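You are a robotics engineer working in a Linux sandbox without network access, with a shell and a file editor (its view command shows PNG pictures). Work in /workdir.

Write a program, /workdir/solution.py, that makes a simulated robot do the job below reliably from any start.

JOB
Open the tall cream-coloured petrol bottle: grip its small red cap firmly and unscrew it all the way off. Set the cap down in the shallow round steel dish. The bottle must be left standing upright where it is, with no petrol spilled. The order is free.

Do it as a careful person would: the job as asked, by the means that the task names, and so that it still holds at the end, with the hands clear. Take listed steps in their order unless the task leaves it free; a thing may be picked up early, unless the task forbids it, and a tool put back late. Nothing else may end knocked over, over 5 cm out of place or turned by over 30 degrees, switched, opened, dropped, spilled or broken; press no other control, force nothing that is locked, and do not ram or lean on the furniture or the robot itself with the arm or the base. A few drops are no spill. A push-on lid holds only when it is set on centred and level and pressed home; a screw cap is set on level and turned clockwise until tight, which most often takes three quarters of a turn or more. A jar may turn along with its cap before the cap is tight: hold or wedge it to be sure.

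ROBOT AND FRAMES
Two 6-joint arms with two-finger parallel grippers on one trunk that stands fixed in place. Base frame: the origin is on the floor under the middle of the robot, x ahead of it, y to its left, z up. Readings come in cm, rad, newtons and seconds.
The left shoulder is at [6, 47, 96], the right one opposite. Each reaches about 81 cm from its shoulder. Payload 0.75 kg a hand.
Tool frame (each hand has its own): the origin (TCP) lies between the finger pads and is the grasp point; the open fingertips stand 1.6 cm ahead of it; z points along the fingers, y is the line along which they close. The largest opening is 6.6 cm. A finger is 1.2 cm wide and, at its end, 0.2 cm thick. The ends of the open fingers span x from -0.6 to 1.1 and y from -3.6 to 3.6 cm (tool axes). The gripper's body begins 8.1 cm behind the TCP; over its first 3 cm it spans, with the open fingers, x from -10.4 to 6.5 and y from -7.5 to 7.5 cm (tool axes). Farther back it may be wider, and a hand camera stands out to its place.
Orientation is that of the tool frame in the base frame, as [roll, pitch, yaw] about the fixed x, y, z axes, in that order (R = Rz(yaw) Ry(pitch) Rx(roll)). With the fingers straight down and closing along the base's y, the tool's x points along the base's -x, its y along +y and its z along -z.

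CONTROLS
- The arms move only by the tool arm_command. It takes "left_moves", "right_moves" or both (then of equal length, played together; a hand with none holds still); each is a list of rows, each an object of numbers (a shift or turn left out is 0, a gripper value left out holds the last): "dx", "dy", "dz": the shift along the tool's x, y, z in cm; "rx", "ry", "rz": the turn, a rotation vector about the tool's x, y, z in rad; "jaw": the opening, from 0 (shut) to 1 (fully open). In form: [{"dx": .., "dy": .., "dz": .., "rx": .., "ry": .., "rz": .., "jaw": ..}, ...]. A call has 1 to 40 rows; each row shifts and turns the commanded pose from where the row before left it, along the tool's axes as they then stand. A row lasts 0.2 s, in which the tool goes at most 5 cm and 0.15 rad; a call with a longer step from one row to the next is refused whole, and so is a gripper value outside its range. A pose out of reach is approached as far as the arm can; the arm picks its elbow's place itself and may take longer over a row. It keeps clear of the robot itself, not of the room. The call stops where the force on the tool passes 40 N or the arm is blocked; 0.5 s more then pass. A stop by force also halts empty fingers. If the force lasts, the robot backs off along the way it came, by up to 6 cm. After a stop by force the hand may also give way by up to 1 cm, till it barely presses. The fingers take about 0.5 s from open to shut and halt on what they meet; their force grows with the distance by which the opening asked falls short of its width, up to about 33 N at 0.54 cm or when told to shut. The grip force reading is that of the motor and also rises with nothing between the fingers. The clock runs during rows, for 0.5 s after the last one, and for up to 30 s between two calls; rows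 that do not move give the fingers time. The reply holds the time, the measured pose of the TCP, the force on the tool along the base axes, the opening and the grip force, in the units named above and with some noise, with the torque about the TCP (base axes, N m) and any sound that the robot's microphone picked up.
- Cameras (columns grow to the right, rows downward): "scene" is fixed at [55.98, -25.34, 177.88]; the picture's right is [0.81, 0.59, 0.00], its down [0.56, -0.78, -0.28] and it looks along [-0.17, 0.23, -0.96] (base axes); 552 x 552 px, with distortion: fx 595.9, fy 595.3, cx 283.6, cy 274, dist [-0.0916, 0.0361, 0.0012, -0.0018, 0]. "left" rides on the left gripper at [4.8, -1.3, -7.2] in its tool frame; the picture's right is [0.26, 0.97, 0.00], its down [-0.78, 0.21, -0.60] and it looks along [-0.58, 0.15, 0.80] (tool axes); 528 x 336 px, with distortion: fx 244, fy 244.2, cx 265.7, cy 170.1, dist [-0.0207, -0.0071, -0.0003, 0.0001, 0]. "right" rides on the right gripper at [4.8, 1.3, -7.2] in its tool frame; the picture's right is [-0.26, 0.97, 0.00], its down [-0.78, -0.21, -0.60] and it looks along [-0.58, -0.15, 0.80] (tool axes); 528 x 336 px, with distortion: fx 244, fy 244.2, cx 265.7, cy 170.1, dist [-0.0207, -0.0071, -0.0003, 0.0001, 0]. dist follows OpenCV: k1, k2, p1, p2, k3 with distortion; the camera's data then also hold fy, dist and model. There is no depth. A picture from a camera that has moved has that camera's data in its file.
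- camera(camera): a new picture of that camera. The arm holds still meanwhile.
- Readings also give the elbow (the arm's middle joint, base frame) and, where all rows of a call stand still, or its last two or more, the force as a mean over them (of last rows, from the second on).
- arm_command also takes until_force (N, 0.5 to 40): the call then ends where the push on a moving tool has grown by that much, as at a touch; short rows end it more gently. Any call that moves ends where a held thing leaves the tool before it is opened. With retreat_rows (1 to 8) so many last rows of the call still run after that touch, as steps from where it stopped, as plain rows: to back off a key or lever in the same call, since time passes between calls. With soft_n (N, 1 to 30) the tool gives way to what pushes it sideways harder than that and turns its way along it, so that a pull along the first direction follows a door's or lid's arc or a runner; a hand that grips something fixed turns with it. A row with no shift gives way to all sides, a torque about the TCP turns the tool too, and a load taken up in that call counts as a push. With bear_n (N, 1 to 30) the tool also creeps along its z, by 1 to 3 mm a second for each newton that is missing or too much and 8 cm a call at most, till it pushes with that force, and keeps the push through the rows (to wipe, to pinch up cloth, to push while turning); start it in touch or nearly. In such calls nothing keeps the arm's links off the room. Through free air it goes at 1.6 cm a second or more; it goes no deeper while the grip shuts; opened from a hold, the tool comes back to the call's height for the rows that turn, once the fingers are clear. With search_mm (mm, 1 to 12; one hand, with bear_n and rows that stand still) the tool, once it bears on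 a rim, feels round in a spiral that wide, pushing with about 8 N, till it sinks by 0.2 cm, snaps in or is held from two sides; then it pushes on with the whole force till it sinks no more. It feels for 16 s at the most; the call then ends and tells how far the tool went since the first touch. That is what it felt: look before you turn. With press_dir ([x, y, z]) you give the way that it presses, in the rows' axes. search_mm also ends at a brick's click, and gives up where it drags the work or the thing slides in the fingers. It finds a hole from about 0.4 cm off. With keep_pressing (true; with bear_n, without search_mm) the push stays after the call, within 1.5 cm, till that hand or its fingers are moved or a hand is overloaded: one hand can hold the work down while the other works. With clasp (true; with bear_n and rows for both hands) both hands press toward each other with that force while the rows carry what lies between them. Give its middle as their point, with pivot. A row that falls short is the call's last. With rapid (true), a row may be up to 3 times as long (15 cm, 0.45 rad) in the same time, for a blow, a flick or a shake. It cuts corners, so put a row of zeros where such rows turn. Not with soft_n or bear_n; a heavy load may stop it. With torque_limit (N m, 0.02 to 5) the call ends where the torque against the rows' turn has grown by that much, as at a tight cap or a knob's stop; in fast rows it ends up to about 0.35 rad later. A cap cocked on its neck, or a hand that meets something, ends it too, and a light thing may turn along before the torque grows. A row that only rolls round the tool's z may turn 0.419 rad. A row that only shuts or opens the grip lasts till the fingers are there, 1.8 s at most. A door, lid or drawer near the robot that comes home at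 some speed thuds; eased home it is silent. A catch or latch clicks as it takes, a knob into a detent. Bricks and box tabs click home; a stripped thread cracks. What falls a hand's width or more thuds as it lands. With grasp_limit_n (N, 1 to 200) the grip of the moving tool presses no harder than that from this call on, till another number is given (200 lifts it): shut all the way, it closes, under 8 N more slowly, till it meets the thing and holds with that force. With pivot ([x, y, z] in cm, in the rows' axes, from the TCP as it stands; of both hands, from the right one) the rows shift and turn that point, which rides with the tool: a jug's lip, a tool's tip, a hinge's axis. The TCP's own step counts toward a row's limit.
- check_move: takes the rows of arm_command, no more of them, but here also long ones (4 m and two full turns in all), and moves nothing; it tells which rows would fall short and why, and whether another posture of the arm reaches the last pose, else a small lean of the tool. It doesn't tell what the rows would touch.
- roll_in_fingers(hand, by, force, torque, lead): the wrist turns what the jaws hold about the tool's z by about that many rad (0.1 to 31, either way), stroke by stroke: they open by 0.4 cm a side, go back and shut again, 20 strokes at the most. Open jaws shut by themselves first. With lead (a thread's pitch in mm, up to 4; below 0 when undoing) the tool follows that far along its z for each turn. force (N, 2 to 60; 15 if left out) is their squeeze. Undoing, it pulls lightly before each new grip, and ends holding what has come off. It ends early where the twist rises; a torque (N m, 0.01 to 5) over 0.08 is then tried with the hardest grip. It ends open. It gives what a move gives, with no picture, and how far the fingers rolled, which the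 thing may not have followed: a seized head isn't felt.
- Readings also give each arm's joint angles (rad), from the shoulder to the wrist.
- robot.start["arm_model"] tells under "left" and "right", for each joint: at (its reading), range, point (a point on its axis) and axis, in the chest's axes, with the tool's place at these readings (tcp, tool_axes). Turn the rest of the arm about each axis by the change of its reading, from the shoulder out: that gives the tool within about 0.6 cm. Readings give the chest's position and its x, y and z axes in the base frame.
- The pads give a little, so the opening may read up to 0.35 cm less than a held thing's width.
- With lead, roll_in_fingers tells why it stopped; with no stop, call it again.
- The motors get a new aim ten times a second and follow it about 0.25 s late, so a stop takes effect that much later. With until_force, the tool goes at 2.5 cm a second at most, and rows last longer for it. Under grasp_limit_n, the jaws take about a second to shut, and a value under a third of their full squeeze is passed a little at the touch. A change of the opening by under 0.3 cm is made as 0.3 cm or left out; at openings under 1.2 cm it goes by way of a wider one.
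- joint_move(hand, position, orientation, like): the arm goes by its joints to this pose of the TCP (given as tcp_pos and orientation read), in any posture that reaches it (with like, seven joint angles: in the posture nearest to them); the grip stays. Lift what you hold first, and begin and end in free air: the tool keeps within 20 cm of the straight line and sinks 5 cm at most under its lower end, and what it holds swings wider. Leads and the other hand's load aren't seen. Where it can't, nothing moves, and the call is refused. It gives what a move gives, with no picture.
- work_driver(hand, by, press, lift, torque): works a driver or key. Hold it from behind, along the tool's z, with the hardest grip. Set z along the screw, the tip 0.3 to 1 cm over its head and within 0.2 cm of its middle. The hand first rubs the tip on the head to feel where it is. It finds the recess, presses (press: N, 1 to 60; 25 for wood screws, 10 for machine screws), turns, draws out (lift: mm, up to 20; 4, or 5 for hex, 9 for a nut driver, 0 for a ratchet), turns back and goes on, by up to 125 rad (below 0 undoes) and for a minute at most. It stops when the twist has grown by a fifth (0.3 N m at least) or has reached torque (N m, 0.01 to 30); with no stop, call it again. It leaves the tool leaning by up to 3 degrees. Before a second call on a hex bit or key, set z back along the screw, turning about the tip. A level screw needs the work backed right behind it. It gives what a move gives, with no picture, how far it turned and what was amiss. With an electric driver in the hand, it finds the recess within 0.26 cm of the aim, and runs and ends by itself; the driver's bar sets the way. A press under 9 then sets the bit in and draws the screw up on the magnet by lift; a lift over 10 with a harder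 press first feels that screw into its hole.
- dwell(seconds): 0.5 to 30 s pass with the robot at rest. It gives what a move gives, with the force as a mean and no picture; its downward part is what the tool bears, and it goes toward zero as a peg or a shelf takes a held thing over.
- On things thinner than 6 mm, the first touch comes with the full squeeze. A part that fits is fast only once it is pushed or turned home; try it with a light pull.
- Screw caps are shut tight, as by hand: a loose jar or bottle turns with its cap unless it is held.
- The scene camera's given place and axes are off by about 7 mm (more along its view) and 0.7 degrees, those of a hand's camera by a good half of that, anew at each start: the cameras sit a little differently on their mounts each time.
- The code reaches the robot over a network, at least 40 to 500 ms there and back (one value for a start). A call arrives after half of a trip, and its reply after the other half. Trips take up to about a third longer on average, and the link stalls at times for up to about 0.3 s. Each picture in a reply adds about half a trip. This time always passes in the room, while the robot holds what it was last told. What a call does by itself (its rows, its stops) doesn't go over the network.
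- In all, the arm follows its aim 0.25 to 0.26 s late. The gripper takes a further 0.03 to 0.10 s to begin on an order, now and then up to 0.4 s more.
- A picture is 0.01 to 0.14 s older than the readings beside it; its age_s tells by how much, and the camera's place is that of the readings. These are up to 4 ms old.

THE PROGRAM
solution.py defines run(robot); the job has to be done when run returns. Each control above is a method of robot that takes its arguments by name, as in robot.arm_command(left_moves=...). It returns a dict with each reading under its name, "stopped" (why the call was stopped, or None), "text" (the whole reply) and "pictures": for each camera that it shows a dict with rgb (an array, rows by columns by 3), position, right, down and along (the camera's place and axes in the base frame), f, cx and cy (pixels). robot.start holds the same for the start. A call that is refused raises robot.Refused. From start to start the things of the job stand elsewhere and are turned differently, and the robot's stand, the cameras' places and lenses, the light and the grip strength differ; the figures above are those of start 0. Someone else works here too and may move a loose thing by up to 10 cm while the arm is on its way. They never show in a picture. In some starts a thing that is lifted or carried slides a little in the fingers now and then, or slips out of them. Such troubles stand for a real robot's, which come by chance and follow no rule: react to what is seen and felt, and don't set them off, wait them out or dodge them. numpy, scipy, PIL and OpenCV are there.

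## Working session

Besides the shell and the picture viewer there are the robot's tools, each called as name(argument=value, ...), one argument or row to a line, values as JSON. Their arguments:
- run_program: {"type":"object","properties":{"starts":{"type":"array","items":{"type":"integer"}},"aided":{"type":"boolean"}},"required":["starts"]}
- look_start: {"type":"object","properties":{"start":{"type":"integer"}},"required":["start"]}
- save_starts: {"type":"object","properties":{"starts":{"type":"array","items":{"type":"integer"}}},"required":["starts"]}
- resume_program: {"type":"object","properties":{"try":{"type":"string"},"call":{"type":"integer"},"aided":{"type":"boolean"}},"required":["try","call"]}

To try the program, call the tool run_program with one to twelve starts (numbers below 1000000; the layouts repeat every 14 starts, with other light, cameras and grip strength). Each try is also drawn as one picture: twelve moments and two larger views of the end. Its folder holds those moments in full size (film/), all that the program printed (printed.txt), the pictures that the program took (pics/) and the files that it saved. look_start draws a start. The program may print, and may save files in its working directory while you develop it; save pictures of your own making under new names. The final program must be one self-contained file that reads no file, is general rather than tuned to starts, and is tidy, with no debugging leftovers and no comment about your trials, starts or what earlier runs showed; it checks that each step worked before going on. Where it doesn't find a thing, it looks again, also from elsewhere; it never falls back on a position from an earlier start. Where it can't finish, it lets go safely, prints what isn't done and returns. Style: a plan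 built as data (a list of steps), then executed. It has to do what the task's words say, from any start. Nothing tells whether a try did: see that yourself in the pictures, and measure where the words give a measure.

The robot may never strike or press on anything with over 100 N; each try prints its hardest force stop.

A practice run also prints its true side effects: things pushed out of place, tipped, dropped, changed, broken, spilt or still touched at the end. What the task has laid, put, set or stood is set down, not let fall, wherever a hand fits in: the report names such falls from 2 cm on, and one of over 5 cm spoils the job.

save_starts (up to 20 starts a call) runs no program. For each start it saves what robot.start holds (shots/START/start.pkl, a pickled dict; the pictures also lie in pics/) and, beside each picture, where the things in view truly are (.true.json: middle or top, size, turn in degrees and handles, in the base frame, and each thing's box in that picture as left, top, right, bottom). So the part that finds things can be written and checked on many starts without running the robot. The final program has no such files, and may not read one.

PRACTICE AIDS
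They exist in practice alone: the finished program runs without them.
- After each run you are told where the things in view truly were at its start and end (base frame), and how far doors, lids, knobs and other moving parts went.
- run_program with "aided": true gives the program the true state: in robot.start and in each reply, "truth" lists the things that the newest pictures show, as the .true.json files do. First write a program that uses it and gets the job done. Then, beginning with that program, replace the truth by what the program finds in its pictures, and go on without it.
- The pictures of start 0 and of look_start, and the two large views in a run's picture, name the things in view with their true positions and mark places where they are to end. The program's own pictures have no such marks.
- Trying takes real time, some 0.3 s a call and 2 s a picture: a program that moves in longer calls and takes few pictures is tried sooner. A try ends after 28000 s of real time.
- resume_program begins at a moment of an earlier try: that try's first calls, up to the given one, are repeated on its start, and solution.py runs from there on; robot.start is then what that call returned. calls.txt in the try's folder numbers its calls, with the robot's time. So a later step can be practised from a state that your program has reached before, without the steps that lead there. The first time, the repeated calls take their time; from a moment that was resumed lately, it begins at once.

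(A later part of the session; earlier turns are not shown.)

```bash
                self.drop = np.clip(fit.drop, COLLAR_DROP, 1.7) if self.turned else COLLAR_DROP
                return fit.centre
        raise Trouble(f"the {arm.side} camera does not see the cap on the bottle")

    # Holding the bottle

    def hold_pose(self, cap, back=0.0, above=0.0):
        return Pose(cap + (above - HOLD_BELOW_CAP) * UP - back * level(self.hold_heading),
                    hand_axes(self.hold_heading, HOLD_PITCH, camera_up=True))

    def face_bottle(self):
        """Bring the left hand before the bottle, as far round from the right hand as it reaches. Returns the cap's place."""
        arm = self.left
        for _ in range(3):
            for self.hold_heading in np.arange(-90, -35, 5) * DEG:
                if all(arm.reaches(self.hold_pose(self.bottle, *stop), 30 * DEG) for stop in (HOLD_APPROACH[0], (0, 0))):
                    break
            else:
                raise Trouble("the bottle is out of the left arm's reach")
            self.travel(arm, self.hold_pose(self.bottle, *HOLD_APPROACH[0]))
            cap = self.see_cap(arm, self.bottle, 15)
            if apart(cap, self.bottle) < 5:
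                return cap
            self.bottle = np.array([cap[0], cap[1], CAP_Z])
        raise Trouble("the bottle is not where it is expected")

    def hold_bottle(self):
        arm = self.left
        cap = self.face_bottle()
        for back, above in HOLD_APPROACH[1:]:
            arm.settle(self.hold_pose(cap, back, above), 0.15 + back / 12)
            cap = self.see_cap(arm, cap, 2 + back / 4)
        arm.settle(self.hold_pose(cap))
        arm.set_gap(0)
        self.check_hold()
        self.bottle = np.array([cap[0], cap[1], CAP_Z])

    def check_hold(self):
        if not 3.2 < self.left.gap < 6.2:
            raise Trouble("the left hand does not have the bottle's shoulder")

    # Unscrewing

    def plan_stroke(self, cap):
        """The pitch and the run of headings that turn the cap farthest in one grip."""
        arm, options = self.right, []
        headings = arm.heading_to(cap) + np.arange(-34, 35, 2) * DEG
        for elbow in (27 * DEG, 20 * DEG, 14 * DEG):
            for pitch in np.arange(35, -1, -5) * DEG:
                first = None
                for heading in headings:
                    pose = pinch_pose(cap, heading, pitch)
                    fits = (heading > self.hold_heading + 100 * DEG and arm.reaches(pose, elbow)
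                            and arm.reaches(shifted(pose, 3.2 * UP), elbow - 9 * DEG))
                    first = (heading if first is None else first) if fits else None
                    if fits and heading - first > 15 * DEG:
                        options.append(Stroke(pitch, first, heading))
            if options:
                return max(options, key=lambda s: s.last - s.first + 0.4 * s.pitch + 0.01 * s.last)
        raise Trouble("the cap is out of the right arm's reach")

    def reach_for_cap(self):
        """Try the open hand at both ends of the stroke. Returns their grips, with the hand at the first."""
        arm = self.right
        pitch, first, last = self.plan_stroke(self.bottle)
        self.travel(arm, backed(pinch_pose(self.bottle, (first + last) / 2, pitch), 11))
        cap = self.see_cap(arm, self.bottle, 7)
        pitch, first, last = self.plan_stroke(cap)
        self.travel(arm, backed(pinch_pose(cap, last, pitch), 5.5))
        end = arm.new_grip(self.see_cap(arm, cap, 3), last, pitch)
        arm.close_in(end, self.see_cap)
        begin = Grip(first, pitch, end.seen, end.aim)
        arm.close_in(begin, self.see_cap)
        return begin, end

    def unscrew_cap(self):
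        arm = self.right
        begin, end = self.reach_for_cap()
        to_end, give_up_at = end.aim - begin.seen, self.turned + 4 * np.pi
        while self.turned < give_up_at:
            arm.take_cap()
            arm.run(between(arm.aim, pinch_pose(begin.seen + to_end, end.heading, end.pitch), 0.5, 3 * DEG, PINCH))
            self.turned += end.heading - begin.heading
            if self.turned > FIRST_PULL_AFTER and self.lift_cap():
                return
            arm.set_gap(FULL_GAP)
            arm.close_in(begin, self.see_cap)
        raise Trouble("the cap does not come off")

    def lift_cap(self):
        """Pull lightly. If the neck comes bare, lift the cap clear and swing it aside; otherwise ease off again."""
        arm = self.right
        seat, seat_z = arm.aim, arm.pinch[2]
        bare_when_seated = self.drop - (CAP_H + COLLAR_H) / 2
        arm.follow(between(seat, shifted(seat, PULL * UP), 0.4))
        if arm.pinch[2] > seat_z + 0.3 and bare_neck(arm.look(), arm.pinch) > bare_when_seated + 0.5:
            self.taken_off = arm.carrying = True
            for _ in range(4):
                if arm.pinch[2] < seat_z + CLEAR_OF_NECK:
                    arm.move(shifted(arm.aim, (seat_z + CLEAR_OF_NECK + 0.4 - arm.pinch[2]) * UP), 0.5)
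            if bare_neck(arm.look(), arm.pinch) > bare_when_seated + 1.5:
                aside = turn(-7 * DEG * UP)
                arm.move(Pose(arm.shoulder + aside @ (arm.aim.p - arm.shoulder), aside @ arm.aim.R), 1.0)
                return True
            self.taken_off = arm.carrying = False
        arm.move(seat, 0.6)
        return False

    # Picking up and setting down

    def plan_reach_down(self, arm, spots, along=None, dish_room=0.3):
        """The best way to reach down to one of these spots, preferring the first and a heading along this one, or None."""
        options = []
        for (rank, spot), aside, pitch in product(enumerate(spots), np.arange(-80, 81, 10) * DEG, np.arange(40, 86, 5) * DEG):
            heading = arm.heading_to(spot) + aside
            low = pinch_pose(spot, heading, pitch)
            poses = (low, shifted(low, 7 * UP), backed(low, 10))
            if all(map(arm.reaches, poses)):
                bottle = min(bottle_clearance(arm.body(pose), self.bottle) for pose in poses)
                dish = dish_clearance(arm.body(low), self.dish)
                if bottle > 1 and dish > dish_room:
                    worth = min(bottle, 5) + 2 * min(dish, 1.2) - abs(aside) - 3 * abs(pitch - 63 * DEG) - 0.6 * (rank > 0)
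                    askew = 0 if along is None else abs(np.sin(heading - along))
                    options.append((worth - 5 * askew, Reach(spot, heading, pitch)))
        return max(options, key=lambda option: option[0])[1] if options else None

    def plan_into_dish(self, arm):
        middle = self.dish + CAP_R * UP
        return self.plan_reach_down(arm, [middle] + [middle + 2 * level(angle) for angle in np.arange(6) * np.pi / 3])

    def plan_to_lying_cap(self, arm, spot, along=None):
        return self.plan_reach_down(arm, [spot], along, -0.4)

    def see_lying_cap(self, arm, guess, within):
        for _ in range(2):
            cap = find_lying_cap(arm.look(), guess, within)
            if cap:
                return cap
        raise Trouble(f"the {arm.side} camera does not see the lying cap")

    def see_place_to_pinch(self, arm, guess, within):
        return self.see_lying_cap(arm, guess, within).centre + 0.65 * UP

    def pick_up_cap(self):
        self.set_down = self.lies_in_dish()
        arms = [arm for arm in (self.right, self.left) if self.plan_to_lying_cap(arm, self.lying_at)]
        if not arms:
            if self.set_down:
                return
            raise Trouble("the cap lies out of reach")
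        arm = next((arm for arm in arms if self.plan_into_dish(arm)), arms[0])
        spot, heading, pitch = self.plan_to_lying_cap(arm, self.lying_at)
        arm.set_gap(RELEASE_GAP)
        self.travel(arm, arm.viewpoint(spot, heading, pitch, [1, 0, 11]))
        cap = self.see_lying_cap(arm, spot, 12)
        on_its_side = abs(cap.axis[2]) < 0.5
        reach = self.plan_to_lying_cap(arm, cap.centre + 0.65 * UP, bearing(cap.axis) if on_its_side else None)
        spot, heading, pitch = reach or Reach(cap.centre, heading, pitch)
        self.travel(arm, backed(pinch_pose(spot, heading, pitch), 6))
        grip = arm.new_grip(self.see_place_to_pinch(arm, spot, 4), heading, pitch)
        arm.close_in(grip, self.see_place_to_pinch)
        arm.take_cap()
        arm.carrying, self.lying_at, self.set_down = True, None, False
        arm.move(shifted(arm.aim, 8 * UP), 1.0)

    def put_down(self, arm, reach):
        spot, heading, pitch = reach
        self.travel(arm, pinch_pose(spot + 6.5 * UP, heading, pitch))
        arm.lower_to_touch(pinch_pose(spot, heading, pitch).p[2])
        arm.carrying, self.lying_at = False, spot
        arm.set_gap(RELEASE_GAP)
        arm.move(shifted(arm.aim, 7 * UP), 1.0)

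    def put_on_bench(self):
        """Set the cap down on a free spot, as near to both arms as may be."""
        spots = [np.array([x, y, BENCH_Z + CAP_R]) for x, y in product((34, 40), range(-40, 41, 4))]
        for spot in sorted(spots, key=lambda spot: spot[0] + abs(spot[1])):
            reach = min(apart(spot, self.bottle), apart(spot, self.dish)) > 14 and self.plan_reach_down(self.carrier, [spot])
            if reach:
                return self.put_down(self.carrier, reach)
        raise Trouble("there is no free spot for the cap")

    def place_cap(self):
        arm = self.carrier
        reach = self.plan_into_dish(arm)
        if reach is None:
            self.put_on_bench()
            raise Trouble(f"the {arm.side} arm does not reach the dish, so the cap waits on the bench")
        self.travel(arm, arm.viewpoint(self.dish, reach.heading, reach.pitch, [4, 0, 15]))
        dish, score = find_dish(arm.look(), around(self.dish, 12), np.arange(-2, 2.5))
        near = apart(dish, self.dish) < 6
        if score > (0.17 if near else 0.25):
            self.dish = dish
        else:
            raise Trouble(f"the {arm.side} camera does not see the dish")
        self.put_down(arm, self.plan_into_dish(arm) or reach)
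        self.set_down = True

    # The end

    def check_result(self):
        self.survey()
        if self.cap_is != IN_DISH:
            raise Trouble(f"the cap is {self.cap_is}")

    def give_up(self):
        for action in ([self.put_on_bench] if self.carrier else []) + [self.draw_back]:
            try:
                action()
            except (Trouble, self.robot.Refused) as trouble:
                print(f"While letting go: {trouble}.")

    def report(self):
        undone = [text for text, done in (("the cap is not unscrewed", self.taken_off),
                                          ("the cap is not in the dish", self.cap_is == IN_DISH),
                                          ("the bottle is not seen standing", self.bottle_stands)) if not done]
        print("Not done: " + "; ".join(undone) + "." if undone else "Done: the bottle stands open and its cap lies in the dish.")


# A step runs if the cap is in one of the places listed with it. After trouble the plan starts over.
PLAN = [
    Step("clear the view", ANYWHERE, Job.draw_back),
    Step("find the bottle, the cap and the dish", ANYWHERE, Job.survey),
    Step("hold the bottle", [ON_BOTTLE], Job.hold_bottle),
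    Step("unscrew the cap and lift it off", [ON_BOTTLE], Job.unscrew_cap),
    Step("pick the cap up", [LOOSE], Job.pick_up_cap),
    Step("set the cap down in the dish", [IN_HAND], Job.place_cap),
    Step("let go and draw the hands back", ANYWHERE, Job.draw_back),
    Step("check the result", ANYWHERE, Job.check_result),
]


def run(robot):
    job = Job(robot)
    for _ in range(ROUNDS):
        try:
            for step in PLAN:
                if job.cap_is in step.when:
                    step.action(job)
            break
        except (Trouble, robot.Refused) as trouble:
            print(f"Could not {step.name}: {trouble}.")
    else:
        job.give_up()
    job.report()
E
cat > rec.py <<'E'


# ---- development recorder
import pickle as _pk, traceback as _tb, time as _tm
_run = run
_T = []
def _t(*a): _T.append(' '.join(map(str, a)))
class _Rec:
    def __init__(s, robot):
        s._r = robot; s.start = robot.start; s.Refused = robot.Refused; s.log = [('start', {}, robot.start)]; s.n = 0; s.prev = {}; s.stops = 0
    def __getattr__(s, name):
        def call(**kw):
            kw = _meddle(s, name, kw)
            rep = getattr(s._r, name)(**kw); s.n += 1
            s.log.append((name, kw, {k: v for k, v in rep.items() if k != 'pictures' or name == 'camera'}))
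            if name == 'arm_command':
                h = 'left' if 'left_moves' in kw else 'right'
                extra = [l for l in rep['text'].split('\n') if not l.startswith(('left_', 'right_', 'clock', 'chest', 'right joints', 'left joints', 'stopped', 'stops'))]
                _t(f"      #{s.n} t={rep['clock']} {h[0]} n={len(kw[h+'_moves'])} p={rep[h+'_tcp_pos']} F={norm(rep[h+'_force']):.0f} gap={rep[h+'_finger_gap']}", ('STOP ' + rep['stopped'][:150]) if rep['stopped'] else '', *extra)
            elif name == 'camera':
                t = {x['name'][:3]: (x['centre'], x.get('yaw'), x.get('tilt')) for x in rep.get('truth', []) if x['name'] in ('lid', 'petrol bottle', 'screw dish')}
                ch = {k: v for k, v in t.items() if s.prev.get(k) != v}; s.prev.update(t)
                _t(f"      #{s.n} pic {kw['camera']}", ch or '')
            return rep
        return call
def _meddle(s, name, kw):
    return kw
def _fmt(x):
    if isinstance(x, tuple): return '(' + ', '.join(_fmt(i) for i in x) + ')'
    if isinstance(x, (float, np.floating)): return '%.2f' % x
    return str(x)
def _spy(owner, name, show=lambda a, out: _fmt(out)):
    f = owner[name] if isinstance(owner, dict) else getattr(owner, name)
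    def g(*a, **k):
        out = f(*a, **k); _t('   ', name, show(a, out)); return out
    if isinstance(owner, dict): owner[name] = g
    else: setattr(owner, name, g)
for _n in ('find_cap_near', 'bare_neck', 'find_lying_cap', 'find_capped_bottle', 'find_open_bottle', 'find_dish', 'find_loose_cap', 'finger_offset'):
    _spy(globals(), _n)
_spy(Job, 'plan_stroke', lambda a, o: str(np.degrees(o)) + ' dist %.1f' % apart(a[1], a[0].right.shoulder))
_spy(Job, 'plan_reach_down', lambda a, o: a[1].side + ' ' + (str(o.spot) + str(np.degrees(o[1:])) if o else 'None'))
_spy(Job, 'lift_cap', lambda a, o: f'{o} turned {a[0].turned / DEG:.0f}')
_spy(Arm, 'close_in', lambda a, o: f'miss {a[0].pose.R.T @ (a[1].seen - a[0].pinch)} lag {a[1].aim - a[1].seen}')
def _named(step):
    def act(job):
        _t('STEP', step.name, '| cap', job.cap_is)
        try: step.action(job)
        except Exception as e:
            _t('TROUBLE', repr(e)); raise
    return Step(step.name, step.when, act)
PLAN = [_named(s) for s in PLAN]
def run(robot):
    np.set_printoptions(precision=2, suppress=True, linewidth=200)
    r = _Rec(robot)
    try:
        _run(r)
    except Exception:
        print(_tb.format_exc())
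    finally:
        _pk.dump(r.log, open('log.pkl', 'wb')); open('trace.txt', 'w').write('\n'.join(_T) + '\n')
E
cat > t8.py <<'E'
from lg import *
import json,time
class R: pass
D=[];B=[]
for i in range(80):
    s=pickle.load(open(f'../shots/{i}/start.pkl','rb'));r=R();r.start=s;j=Job(r)
    t={x['name']:x for x in json.load(open(f'../shots/{i}/pics/000_scene.true.json'))['things']}
    v=View(s['pictures']['scene'])
    p,a=find_dish(v);D.append((i,norm(p[:2]-t['screw dish']['centre'][:2]),a))
    p,a=find_capped_bottle(v);B.append((i,norm(p[:2]-t['lid']['centre'][:2]),a,find_loose_cap(v,p)[1],find_open_bottle(v)[1]))
    if i<14:
        j.bottle=np.array(t['lid']['centre']);j.dish=np.array([*t['screw dish']['centre'][:2],79.4]);j.hold_heading=-np.pi/2
        t0=time.time();st=j.plan_stroke(j.bottle);sp,h,pi=j.plan_into_dish(j.right);pts=j.right.body(pinch_pose(sp,h,pi))
        print(i,round(norm((j.bottle-j.right.shoulder)[:2]),1),np.degrees(st),sp-j.dish,np.degrees([h,pi]),bottle_clearance(pts,j.bottle).round(1),dish_clearance(pts,j.dish).round(1),round(time.time()-t0,1))
for A in(D,B):
    A=np.array(A);print(A[np.argsort(A[:,2])[:5]]);print('max',A.max(0))
for run in ('007_start0','008_start1','008_start3','008_start4','008_start8','008_start10'):
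    r=load(run)[-1][2];v=View(r['pictures']['scene']);T={x['name']:np.array(x['centre']) for x in r['truth']}
    b=T['petrol bottle']+[0,0,11.9];p,s=find_open_bottle(v);q,u=find_loose_cap(v,p);print(run,p-b,round(s,2),q-T['lid'],round(u,2))
E
python3 t8.py
```

```text
0 67.4 [35.   10.94 78.94] [0.  0.  1.7] [ 3.66 65.  ] 5.4 1.4 0.8
1 58.3 [35.   15.09 83.09] [0.  0.  1.7] [32.21 65.  ] 8.4 1.4 0.8
2 74.9 [20.   48.36 84.36] [0.  0.  1.7] [45.16 65.  ] 15.5 1.4 0.4
3 61.8 [35.   21.06 89.06] [0.  0.  1.7] [45.67 60.  ] 4.5 1.2 0.8
4 63.2 [35.   26.43 94.43] [0.  0.  1.7] [44.25 65.  ] 7.7 1.4 0.7
5 71.9 [25.   25.91 85.91] [0.  0.  1.7] [42.35 65.  ] 12.4 1.4 0.7
6 69.8 [30.   21.92 89.92] [0.  0.  1.7] [14.87 65.  ] 28.8 1.4 0.7
7 71.2 [25.   20.77 84.77] [0.  0.  1.7] [26.68 65.  ] 20.9 1.4 0.7
8 63.1 [35.   10.22 78.22] [0.  0.  1.7] [20.68 65.  ] 14.2 1.4 0.7
9 70.2 [ 25.    34.25 102.25] [0.  0.  1.7] [41.58 65.  ] 21.2 1.4 0.7
10 72.2 [25.   23.53 79.53] [0.  0.  1.7] [31.92 65.  ] 12.9 1.4 0.7
11 73.5 [20.   32.06 84.06] [0.  0.  1.7] [49.7 65. ] 14.1 1.4 0.7
12 73.1 [25.   34.09 78.09] [0.  0.  1.7] [47.02 65.  ] 8.0 1.4 0.7
13 66.5 [35.   18.71 86.71] [0.  0.  1.7] [38.54 65.  ] 9.1 1.4 0.7
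[[74.    0.28  0.42]
 [31.    0.75  0.44]
 [18.    0.54  0.51]
 [23.    1.24  0.52]
 [65.    1.48  0.54]]
max [79.    2.11  0.85]
[[14.    1.1   0.17  0.05  0.09]
 [44.    0.64  0.2   0.02  0.17]
 [22.    1.5   0.3   0.1   0.08]
 [47.    0.54  0.37  0.    0.04]
 [27.    0.45  0.38  0.03  0.08]]
max [79.    2.04  1.17  0.12  0.27]
007_start0 [ 0.4  0.4 -0. ] 0.5 [0.5 0.6 1. ] 0.88
008_start1 [ 0.45 -0.6  -0.  ] 0.5 [ 0.3  -0.95 -0.4 ] 0.95
008_start3 [-0.15 -0.35 -0.  ] 0.41 [ 0.3   0.05 -0.4 ] 0.9
008_start4 [-0.6 -1.6 -0. ] 0.71 [-0.85 -2.   -0.4 ] 0.72
008_start8 [ 1.15  1.2  -0.  ] 0.54 [ 1.1   0.65 -0.4 ] 0.74
008_start10 [-0.65 -0.9  -0.  ] 0.65 [-1.15 -0.8  -0.4 ] 0.91
```

```bash
cd /workdir/dev && wc -l main.py rec.py && cat main.py | sed -n 1,420p
```

```text
 1007 main.py
   60 rec.py
 1067 total
"""Unscrew the red cap of the petrol bottle and set it down in the steel dish.

The left hand holds the bottle by its conical shoulder. The right hand takes the
cap from the side and swings round the bottle's axis, stroke by stroke, until a
light pull lifts the cap off. The scene camera finds things roughly; each hand
steers the last centimetres by its own camera. Lengths are in cm, angles in rad.
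"""
from collections import namedtuple
from dataclasses import dataclass
from itertools import product

import cv2
import numpy as np
from numpy.linalg import norm
from scipy import ndimage
from scipy.spatial.transform import Rotation

UP = np.array([0.0, 0.0, 1.0])
DEG = np.pi / 180

# The things of the job.
BENCH_Z = 78.0
BENCH_AREA = ((26, -65), (72, 55))
CAP_Z = BENCH_Z + 24.3
CAP_R, CAP_H = 1.7, 1.6
COLLAR_H = 0.22
COLLAR_DROP = 1.2               # from the middle of the tight cap to the red collar under it
MOUTH_R = 1.35
BOTTLE_PROFILE = ((BENCH_Z + 16.5, BENCH_Z + 22.5), (4.1, 1.7))     # heights, radii
DISH_FLOOR_R, DISH_FLOOR_H = 6.25, 1.4
DISH_RIM_R, DISH_RIM_H = 7.3, 4.2

# The hands. Points and boxes are in the tool frame.
FULL_GAP = 6.6
RELEASE_GAP = 5.4
PINCH = np.array([0.4, 0.0, 0.2])       # where a held cap sits
FINGER_OUTLINE = np.array([[1.73, 1.83, -2.5], [1.06, -0.11, 1.3], [0.07, -0.12, 1.3], [-1.63, 0.33, -3.5]])
HAND_BOXES = (((0, 1.1), (-3.1, 3.1), (-1, 1.3)), ((-1, 1.6), (-4.2, 4.2), (-3, -2)), ((-2, 2.5), (-5.5, 5.5), (-6, -4)),
              ((-3, 6.5), (-6, 6), (-8, -6)), ((-10.4, 6.5), (-7.5, 7.5), (-11, -8)),
              ((-15, 0), (-3.5, 3.5), (-16, -9)), ((-5, 5), (-5, 5), (-24, -11)))
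HAND_POINTS = np.array([p for box in HAND_BOXES for p in product(*(np.linspace(*span, 5) for span in box))])
FOREARM_R = 5.0

# The work.
HOLD_BELOW_CAP = 4.1
HOLD_PITCH = -8 * DEG
HOLD_APPROACH = ((13, 7), (10, 4), (6.5, 2.4), (3, 1.6), (0, 1.2))  # how far back and above, look by look
RUN_UP = 3.0                    # a run this long leaves every joint's friction acting the same way each time
FIRST_PULL_AFTER = 190 * DEG
PULL = 1.9
CLEAR_OF_NECK = 2.6
ROUNDS = 7

ON_BOTTLE, IN_HAND, LOOSE, IN_DISH = ANYWHERE = ("on the bottle", "in the hand", "loose", "in the dish")

Pose = namedtuple("Pose", "p R")
Found = namedtuple("Found", "place score")
CapFit = namedtuple("CapFit", "centre drop lean strength quality")
LyingCap = namedtuple("LyingCap", "centre axis misfit")
Stroke = namedtuple("Stroke", "pitch first last")
Reach = namedtuple("Reach", "spot heading pitch")
Step = namedtuple("Step", "name when action")


@dataclass
class Grip:
    """A way to take the cap: where the hand sees it, and where the soft arm must aim to get there."""
    heading: float
    pitch: float
    seen: np.ndarray
    aim: np.ndarray


class Trouble(Exception):
    """A step did not work."""


# ---------------------------------------------------------------- geometry

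def unit(v):
    return v / norm(v, axis=-1, keepdims=True)


def level(heading):
    return np.array([np.cos(heading), np.sin(heading), 0.0])


def bearing(v):
    return np.arctan2(v[1], v[0])


def apart(a, b):
    """The level distance between points."""
    return norm((a - b)[..., :2], axis=-1)


def turn(vector):
    return Rotation.from_rotvec(vector).as_matrix()


def turn_of(R):
    return Rotation.from_matrix(R).as_rotvec()


def hand_axes(heading, pitch, camera_up=False):
    """Tool axes for fingers that point along heading, dip by pitch and close in the level."""
    z = level(heading) * np.cos(pitch) - UP * np.sin(pitch)
    y = level(heading + (-np.pi / 2 if camera_up else np.pi / 2))
    return np.column_stack([np.cross(y, z), y, z])


def pinch_pose(point, heading, pitch):
    R = hand_axes(heading, pitch)
    return Pose(point - R @ PINCH, R)


def shifted(pose, by):
    return Pose(pose.p + by, pose.R)


def backed(pose, by):
    return shifted(pose, -by * pose.R[:, 2])


def between(start, goal, step, turn_step=4 * DEG, pivot=np.zeros(3)):
    """The poses after start on the way to goal; the pivot, a point of the tool, goes in a line."""
    a, b = start.p + start.R @ pivot, goal.p + goal.R @ pivot
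    swing = turn_of(goal.R @ start.R.T)
    count = int(max(norm(b - a) / step, norm(swing) / turn_step)) + 1
    axes = [(t, turn(t * swing) @ start.R) for t in np.arange(1, count + 1) / count]
    return [Pose(a + t * (b - a) - R @ pivot, R) for t, R in axes]


def bottle_clearance(points, bottle):
    beside = apart(points, bottle) - np.interp(points[:, 2], *BOTTLE_PROFILE)
    return np.maximum(beside, points[:, 2] - CAP_Z - CAP_H / 2).min()


def dish_clearance(points, dish):
    beside = abs(apart(points, dish) - (DISH_FLOOR_R + DISH_RIM_R) / 2) - (DISH_RIM_R - DISH_FLOOR_R) / 2
    return np.maximum(beside, points[:, 2] - BENCH_Z - DISH_RIM_H).min()


# ---------------------------------------------------------------- pictures

class View:
    """A picture with its camera's data."""

    def __init__(self, picture):
        self.rgb = np.asarray(picture["rgb"], np.float32)
        self.pos = np.array(picture["position"], float)
        self.R = Rotation.from_matrix(np.column_stack([picture[k] for k in ("right", "down", "along")])).as_matrix()
        self.K = np.array([[picture["f"], 0, picture["cx"]], [0, picture.get("fy", picture["f"]), picture["cy"]], [0, 0, 1.0]])
        self.dist = np.array(picture.get("dist", np.zeros(5)), float)
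        r, g, b = np.moveaxis(cv2.GaussianBlur(self.rgb, (0, 0), 0.6), 2, 0)
        self.red_excess = np.maximum(r - g - 1.2 * np.maximum(g - b, 0), 0)
        self.red = self.red_excess / (r + g + b + 40)
        self.light = np.log(self.rgb.mean(2) + 15)

    def pixel(self, points):
        c = (points - self.pos) @ self.R
        x, y = (c[..., i] / np.maximum(c[..., 2], 1e-3) for i in (0, 1))
        k1, k2, p1, p2, k3 = self.dist
        r2 = np.minimum(x * x + y * y, 3)
        g = 1 + r2 * (k1 + r2 * (k2 + r2 * k3))
        u = x * g + 2 * p1 * x * y + p2 * (r2 + 2 * x * x)
        v = y * g + p1 * (r2 + 2 * y * y) + 2 * p2 * x * y
        return np.stack([u * self.K[0, 0] + self.K[0, 2], v * self.K[1, 1] + self.K[1, 2]], -1)

    def rays(self, pixels):
        flat = cv2.undistortPoints(np.array(pixels, float).reshape(-1, 1, 2), self.K, self.dist)[:, 0]
        return unit(np.column_stack([flat, np.ones(len(flat))]) @ self.R.T)

    def blank_fingers(self, pose, gap):
        """Take the part of a hand's picture that the fingers and their load cover out of the brightness image."""
        rows, columns = np.indices(self.light.shape)
        rays = np.dstack([columns, rows, np.ones_like(rows)]) @ np.linalg.inv(self.K).T @ self.R.T @ pose.R
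        camera = pose.R.T @ (self.pos - pose.p)
        _, y, z = np.moveaxis(camera + rays * (1.5 - camera[0]) / np.minimum(rays[..., :1], -1e-3), 2, 0)
        self.light[z < np.maximum(1.5 - 1.7 * np.maximum(abs(y) - gap / 2 - 0.3, 0), -2.9)] = np.nan

    def cream(self):
        r, g, b = np.moveaxis(cv2.GaussianBlur(self.rgb, (0, 0), 1) + 8, 2, 0)
        return ramp(r / g, 1.25, 1.17) * ramp(g / b, 0.98, 1.04) * ramp(g, 45, 70)

    def red_outlines(self):
        """The outlines of the red patches, for several degrees of redness."""
        for threshold in (0.25, 0.15, 0.08):
            mask = cv2.morphologyEx((self.red > threshold).astype(np.uint8), cv2.MORPH_OPEN, np.ones((5, 5), np.uint8))
            for outline in cv2.findContours(mask, cv2.RETR_EXTERNAL, cv2.CHAIN_APPROX_NONE)[0]:
                if cv2.contourArea(outline) > 60:
                    yield outline


def ramp(value, zero, one):
    return np.clip((value - zero) / (one - zero), 0, 1)


def sample(image, pixels):
    return ndimage.map_coordinates(image, [pixels[..., 1], pixels[..., 0]], order=1, cval=np.nan)


def fall(image, pixels, normals, reach):
    """By how much the image falls across each pixel, along its normal."""
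    return np.nan_to_num(sample(image, pixels - reach * normals) - sample(image, pixels + reach * normals))


def edge_normals(view, points, tangents):
    pixels = view.pixel(points)
    along = unit(view.pixel(points + 0.01 * tangents) - pixels)
    return pixels, np.column_stack([along[:, 1], -along[:, 0]])


def finger_offset(views):
    """How far from their places the open fingers appear in (view, pose) pairs, in tool axes, and how well."""
    points, tangents = [], []
    for side in (1, -1):
        corners = (FINGER_OUTLINE + [0, FULL_GAP / 2, 0]) * [1, side, 1]
        for a, b, count in zip(corners, corners[1:], (20, 8, 20)):
            points.append(a + np.linspace(0.1, 0.9, count)[:, None] * (b - a))
            tangents.append(np.tile(side * (b - a), (count, 1)))
    points, tangents = np.concatenate(points), np.concatenate(tangents)
    offset, best = np.zeros(3), 0.0
    for span, count, blur in ((1.3, 21, 1.5), (0.24, 9, 0.8), (0.08, 9, 0.6)):
        shifts = offset + np.array(list(product(np.linspace(-span, span, count), repeat=3)))
        score = np.zeros(len(shifts))
        for view, pose in views:
            pixels, normals = edge_normals(view, pose.p + (points + offset) @ pose.R.T, tangents @ pose.R.T)
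            normals *= np.sign(normals[24] @ (pixels[72] - pixels[24]))
            moved = view.pixel(pose.p + (points + shifts[:, None]) @ pose.R.T)
            bright = cv2.GaussianBlur(view.rgb.max(2), (0, 0), blur)
            behind = np.nan_to_num(sample(bright, pixels + 12 * normals), nan=255)
            score += np.tanh(-3 * fall(bright, moved, normals, 1.6 * blur) / (behind + 40)).mean(1) / len(views)
        offset, best = shifts[score.argmax()], score.max()
    return Found(offset, best)


# The cap, seen from close by

def front_arc(eye, angles):
    """Points round the cap's upright axis, at angles from the side that faces the eye."""
    facing = bearing(eye) + np.asarray(angles)
    return CAP_R * np.column_stack([np.cos(facing), np.sin(facing), np.zeros(len(facing))])


def cap_edges(view, centre, drop, lean):
    """Edge points of the cap and, last, of the collar: offsets, pixels and the way in which the red ends."""
    R = turn(lean)
    eye = R.T @ (view.pos - centre)
    limb = np.arccos(min(CAP_R / norm(eye[:2]), 0.99))
    near = np.linspace(-0.8, 0.8, 24) * limb
    far = np.pi + np.linspace(-0.8, 0.8, 24) * (np.pi - limb)
    edges = []
    for angle in (limb, -limb):
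        out = front_arc(eye, np.full(14, angle))
        edges.append((out + np.outer(np.linspace(-0.65, 0.65, 14), UP), np.tile(UP, (14, 1)), out))
    arcs = [(far, CAP_H / 2, 1)] if eye[2] > CAP_H / 2 + 0.05 * norm(eye) else []
    arcs += [(near, CAP_H / 2, 1), (near, -CAP_H / 2, -1), (near, COLLAR_H / 2 - drop, 1), (near, -COLLAR_H / 2 - drop, -1)]
    for angles, height, way in arcs:
        edges.append((front_arc(eye, angles) + height * UP, front_arc(eye, angles + np.pi / 2), np.tile(way * UP, (24, 1))))
    points, tangents, outward = (np.concatenate(part) @ R.T for part in zip(*edges))
    pixels, normals = edge_normals(view, centre + points, tangents)
    normals *= np.sign(((view.pixel(centre + points + 0.01 * outward) - pixels) * normals).sum(1))[:, None]
    return points, pixels, normals


def match_cap(view, guess, scales, drops, leans, span):
    """The outline, of those that differ so from the guess and lie up to span pixels off it, with the strongest edges."""
    rows, columns = view.red.shape
    down, across = np.gradient(cv2.GaussianBlur(view.red, (0, 0), 1.0))
    shifts = np.array(list(product(range(-span, span + 1), repeat=2)))[:, None]
    fits = []
    for scale, drop, lean in product(scales, drops, leans):
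        centre = view.pos + (guess - view.pos) * scale
        _, pixels, normals = cap_edges(view, centre, drop, lean)
        u, v = np.moveaxis(np.round(pixels).astype(int) + shifts, 2, 0)
        inside = (u >= 0) & (u < columns) & (v >= 0) & (v < rows)
        slope = across[v * inside, u * inside] * normals[:, 0] + down[v * inside, u * inside] * normals[:, 1]
        score = -(slope.clip(-0.05, 0.05) * inside).sum(1)
        ray = view.rays(view.pixel(centre) + shifts[score.argmax(), 0])[0]
        fits.append(CapFit(view.pos + ray * norm(centre - view.pos), drop, lean, score.max(), 0.0))
    return max(fits, key=lambda fit: fit.strength - 3 * norm(fit.lean) ** 2)


def fit_cap(view, rough):
    """Refine a rough match of cap and collar. They may seem to lean, as the hand's turn is read only roughly."""
    sight = unit(rough.centre - view.pos)
    across = unit(np.cross(sight, UP))
    leans = [(roll * sight + tip * across) * DEG for roll, tip in product((-4, 0, 4), range(-12, 13, 4))]
    centre, drop, lean, strength, _ = match_cap(
        view, rough.centre, np.exp(np.linspace(-0.075, 0.075, 7)), (rough.drop - 0.05, rough.drop + 0.05), leans, 6)
    for width in (2.4, 2.0, 1.6, 1.6):
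        points, pixels, normals = cap_edges(view, centre, drop, lean)
        steps = np.arange(-width, width + 0.01, 0.2)
        falls = fall(view.red_excess, pixels[:, None] + steps[:, None] * normals[:, None], normals[:, None], 0.8)
        miss = steps[(falls * (1 - 0.3 * (steps / width) ** 2)).argmax(1)]
        contrast = fall(view.red, pixels + miss[:, None] * normals, normals, 1.5)
        on_collar = (np.arange(len(points)) >= len(points) - 48)[:, None]
        J = np.column_stack([((view.pixel(centre + points + 0.01 * way) - pixels) * normals).sum(1) / 0.01
                             for way in (*np.eye(3), -UP * on_collar, np.cross(sight, points), np.cross(across, points))])
        change = np.zeros(6)
        for _ in range(6):
            weight = ramp(contrast, 0, 0.1) / (1 + ((miss - J @ change) / 0.6) ** 2)
            change = np.linalg.solve(J.T @ (weight[:, None] * J) + np.diag([1, 1, 1, 10, 300, 300]), J.T @ (weight * miss))
        centre, drop, lean = centre + change[:3], drop + change[3], lean + change[4] * sight + change[5] * across
    return CapFit(centre, drop, lean, strength, np.mean((abs(miss - J @ change) < 1) & (contrast > 0.03)))


def find_cap_near(view, guess, within, drop=COLLAR_DROP):
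    """The cap on the bottle in a close picture, or None."""
    seeds = []
    for seed in [guess] + [fit_lying_cap(view, outline, [UP]).centre for outline in view.red_outlines()]:
        if norm(seed - guess) < within + 3 and abs(seed[2] - CAP_Z) < 7 and all(norm(seed - s) > 0.8 for s in seeds):
            seeds.append(seed)
    matches = [match_cap(view, seed, np.exp(np.linspace(-0.25, 0.25, 15)), (drop, drop + 0.15), [np.zeros(3)],
                         int(min(25, 0.8 * view.K[0, 0] / norm(seed - view.pos)))) for seed in seeds]
    for rough in sorted(matches, key=lambda fit: -fit.strength)[:3]:
        fit = fit_cap(view, rough)
        if fit.quality > 0.5 and fit.strength > 2.2 and norm(fit.centre - guess) < within:
            return fit
    return None


def bare_neck(view, centre):
    """How much bare neck shows between the held cap and the collar."""
    depths = np.arange(0, 3.6, 0.04)
    points = centre + front_arc(view.pos - centre, np.linspace(-0.4, 0.4, 9)) - depths[:, None, None] * UP
    red = np.median(np.nan_to_num(sample(view.red, view.pixel(points))), axis=1)
    bare = red < 0.4 * np.median(red[depths < 0.4])
    first = bare.argmax()
    if not bare[first] or depths[first] > CAP_H / 2 + 0.8:
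        return 0.0
    return 0.04 * np.append(bare[first:], False).argmin()


def fit_lying_cap(view, outline, axes):
    """Where a cap is, with its axis one of these, that is as wide in all directions as this outline."""
    rays = view.rays(outline)
    sight = unit(rays.mean(0))
    ways = turn(np.outer(np.arange(12) * np.pi / 12, sight)) @ unit(np.cross(sight, view.R[:, 1]))
    spread = rays / (rays @ sight)[:, None] @ ways.T
    widths = np.ptp(spread, axis=0) + 1 / view.K[0, 0]
    middle = sight + (spread.max(0) + spread.min(0)) @ ways / len(ways)
    fits = []
    for axis in axes:
        true_widths = 2 * CAP_R * np.sqrt(1.0001 - (ways @ axis) ** 2) + CAP_H * abs(ways @ axis)
        distance = true_widths @ widths / (widths @ widths)
        fits.append(LyingCap(view.pos + distance * middle, axis, np.std(true_widths - distance * widths)))
    return min(fits, key=lambda fit: fit.misfit)


def find_lying_cap(view, guess, within):
    """A cap that lies flat or on its side in a close picture, or None."""
    axes = [UP] + [level(angle) for angle in np.arange(0, 180, 10) * DEG]
    fits = [fit_lying_cap(view, outline, axes) for outline in view.red_outlines()]
    fits = [fit for fit in fits if fit.misfit < 0.2 and apart(fit.centre, guess) < within and abs(fit.centre[2] - guess[2]) < 4]
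    return min(fits, key=lambda fit: fit.misfit + 0.02 * norm(fit.centre - view.pos), default=None)


# The bench, seen from above

class Overhead:
    """A picture redrawn as seen from straight above, in level planes."""

    PER_CM, MARGIN = 4, 8

    def __init__(self, view, area):
        self.view = view
        self.x, self.y = np.meshgrid(*(np.arange(low - self.MARGIN, high + self.MARGIN, 1 / self.PER_CM)
                                       for low, high in zip(*area)))
        self.inside = (self.x >= area[0][0]) & (self.x <= area[1][0]) & (self.y >= area[0][1]) & (self.y <= area[1][1])

    def plane(self, image, z):
        pixels = self.view.pixel(np.dstack([self.x, self.y, np.full(self.x.shape, z)])).astype(np.float32)
        return cv2.remap(image, pixels[..., 0], pixels[..., 1], cv2.INTER_LINEAR, borderValue=np.nan)

    def ring_mean(self, plane, inner, outer, weight=np.ones_like):
        reach = np.arange(-int(outer * self.PER_CM), int(outer * self.PER_CM) + 1) / self.PER_CM
        x, y = np.meshgrid(reach, reach)
        ring = (np.hypot(x, y) >= inner) & (np.hypot(x, y) <= outer)
        kernel = (ring * weight(np.arctan2(y, x)) / ring.sum()).astype(np.float32)
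        return cv2.filter2D(np.nan_to_num(plane).astype(np.float32), -1, kernel, borderType=cv2.BORDER_CONSTANT)

    def circle(self, plane, radius, faint):
        """How well the edges run round each place at this radius, from -1 to 1."""
        gy, gx = np.gradient(cv2.GaussianBlur(plane, (0, 0), 0.8) * self.PER_CM)
        power = gx * gx + gy * gy + faint ** 2
        band = (radius - 0.32, radius + 0.32)
        return (self.ring_mean((gx * gx - gy * gy) / power, *band, lambda a: np.cos(2 * a))
                + self.ring_mean(2 * gx * gy / power, *band, lambda a: np.sin(2 * a)))

    def tinted(self, z):
        return ramp(self.plane(self.view.red, z), 0.01, 0.07)

    def red_disc(self, z):
        tinted = self.tinted(z)
        return ((self.ring_mean(tinted, 0, 1.2) + 2 * self.ring_mean(tinted, 1.2, 1.8)) / 3
                * (1 - self.ring_mean(tinted, 2.5, 3.3)) * self.circle(self.plane(self.view.red, z), CAP_R, 0.05).clip(0))

    def cream_shoulder(self):
        return self.ring_mean(self.plane(self.view.cream(), CAP_Z - 8), 2.5, 3.7)

    def best(self, score, z):
        i = np.unravel_index((score * self.inside).argmax(), score.shape)
        return Found(np.array([self.x[i], self.y[i], z]), float(score[i] * self.inside[i]))


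def around(point, reach):
    return point[:2] - reach, point[:2] + reach


def find_capped_bottle(view):
    """The most likely place of a red cap over a cream shoulder."""
    top = Overhead(view, BENCH_AREA)
    return top.best(top.red_disc(CAP_Z + 0.3) * (0.3 + top.cream_shoulder()), CAP_Z)


def find_open_bottle(view):
    """The most likely place of a dark round mouth over a red collar and a cream shoulder."""
    top = Overhead(view, BENCH_AREA)
```

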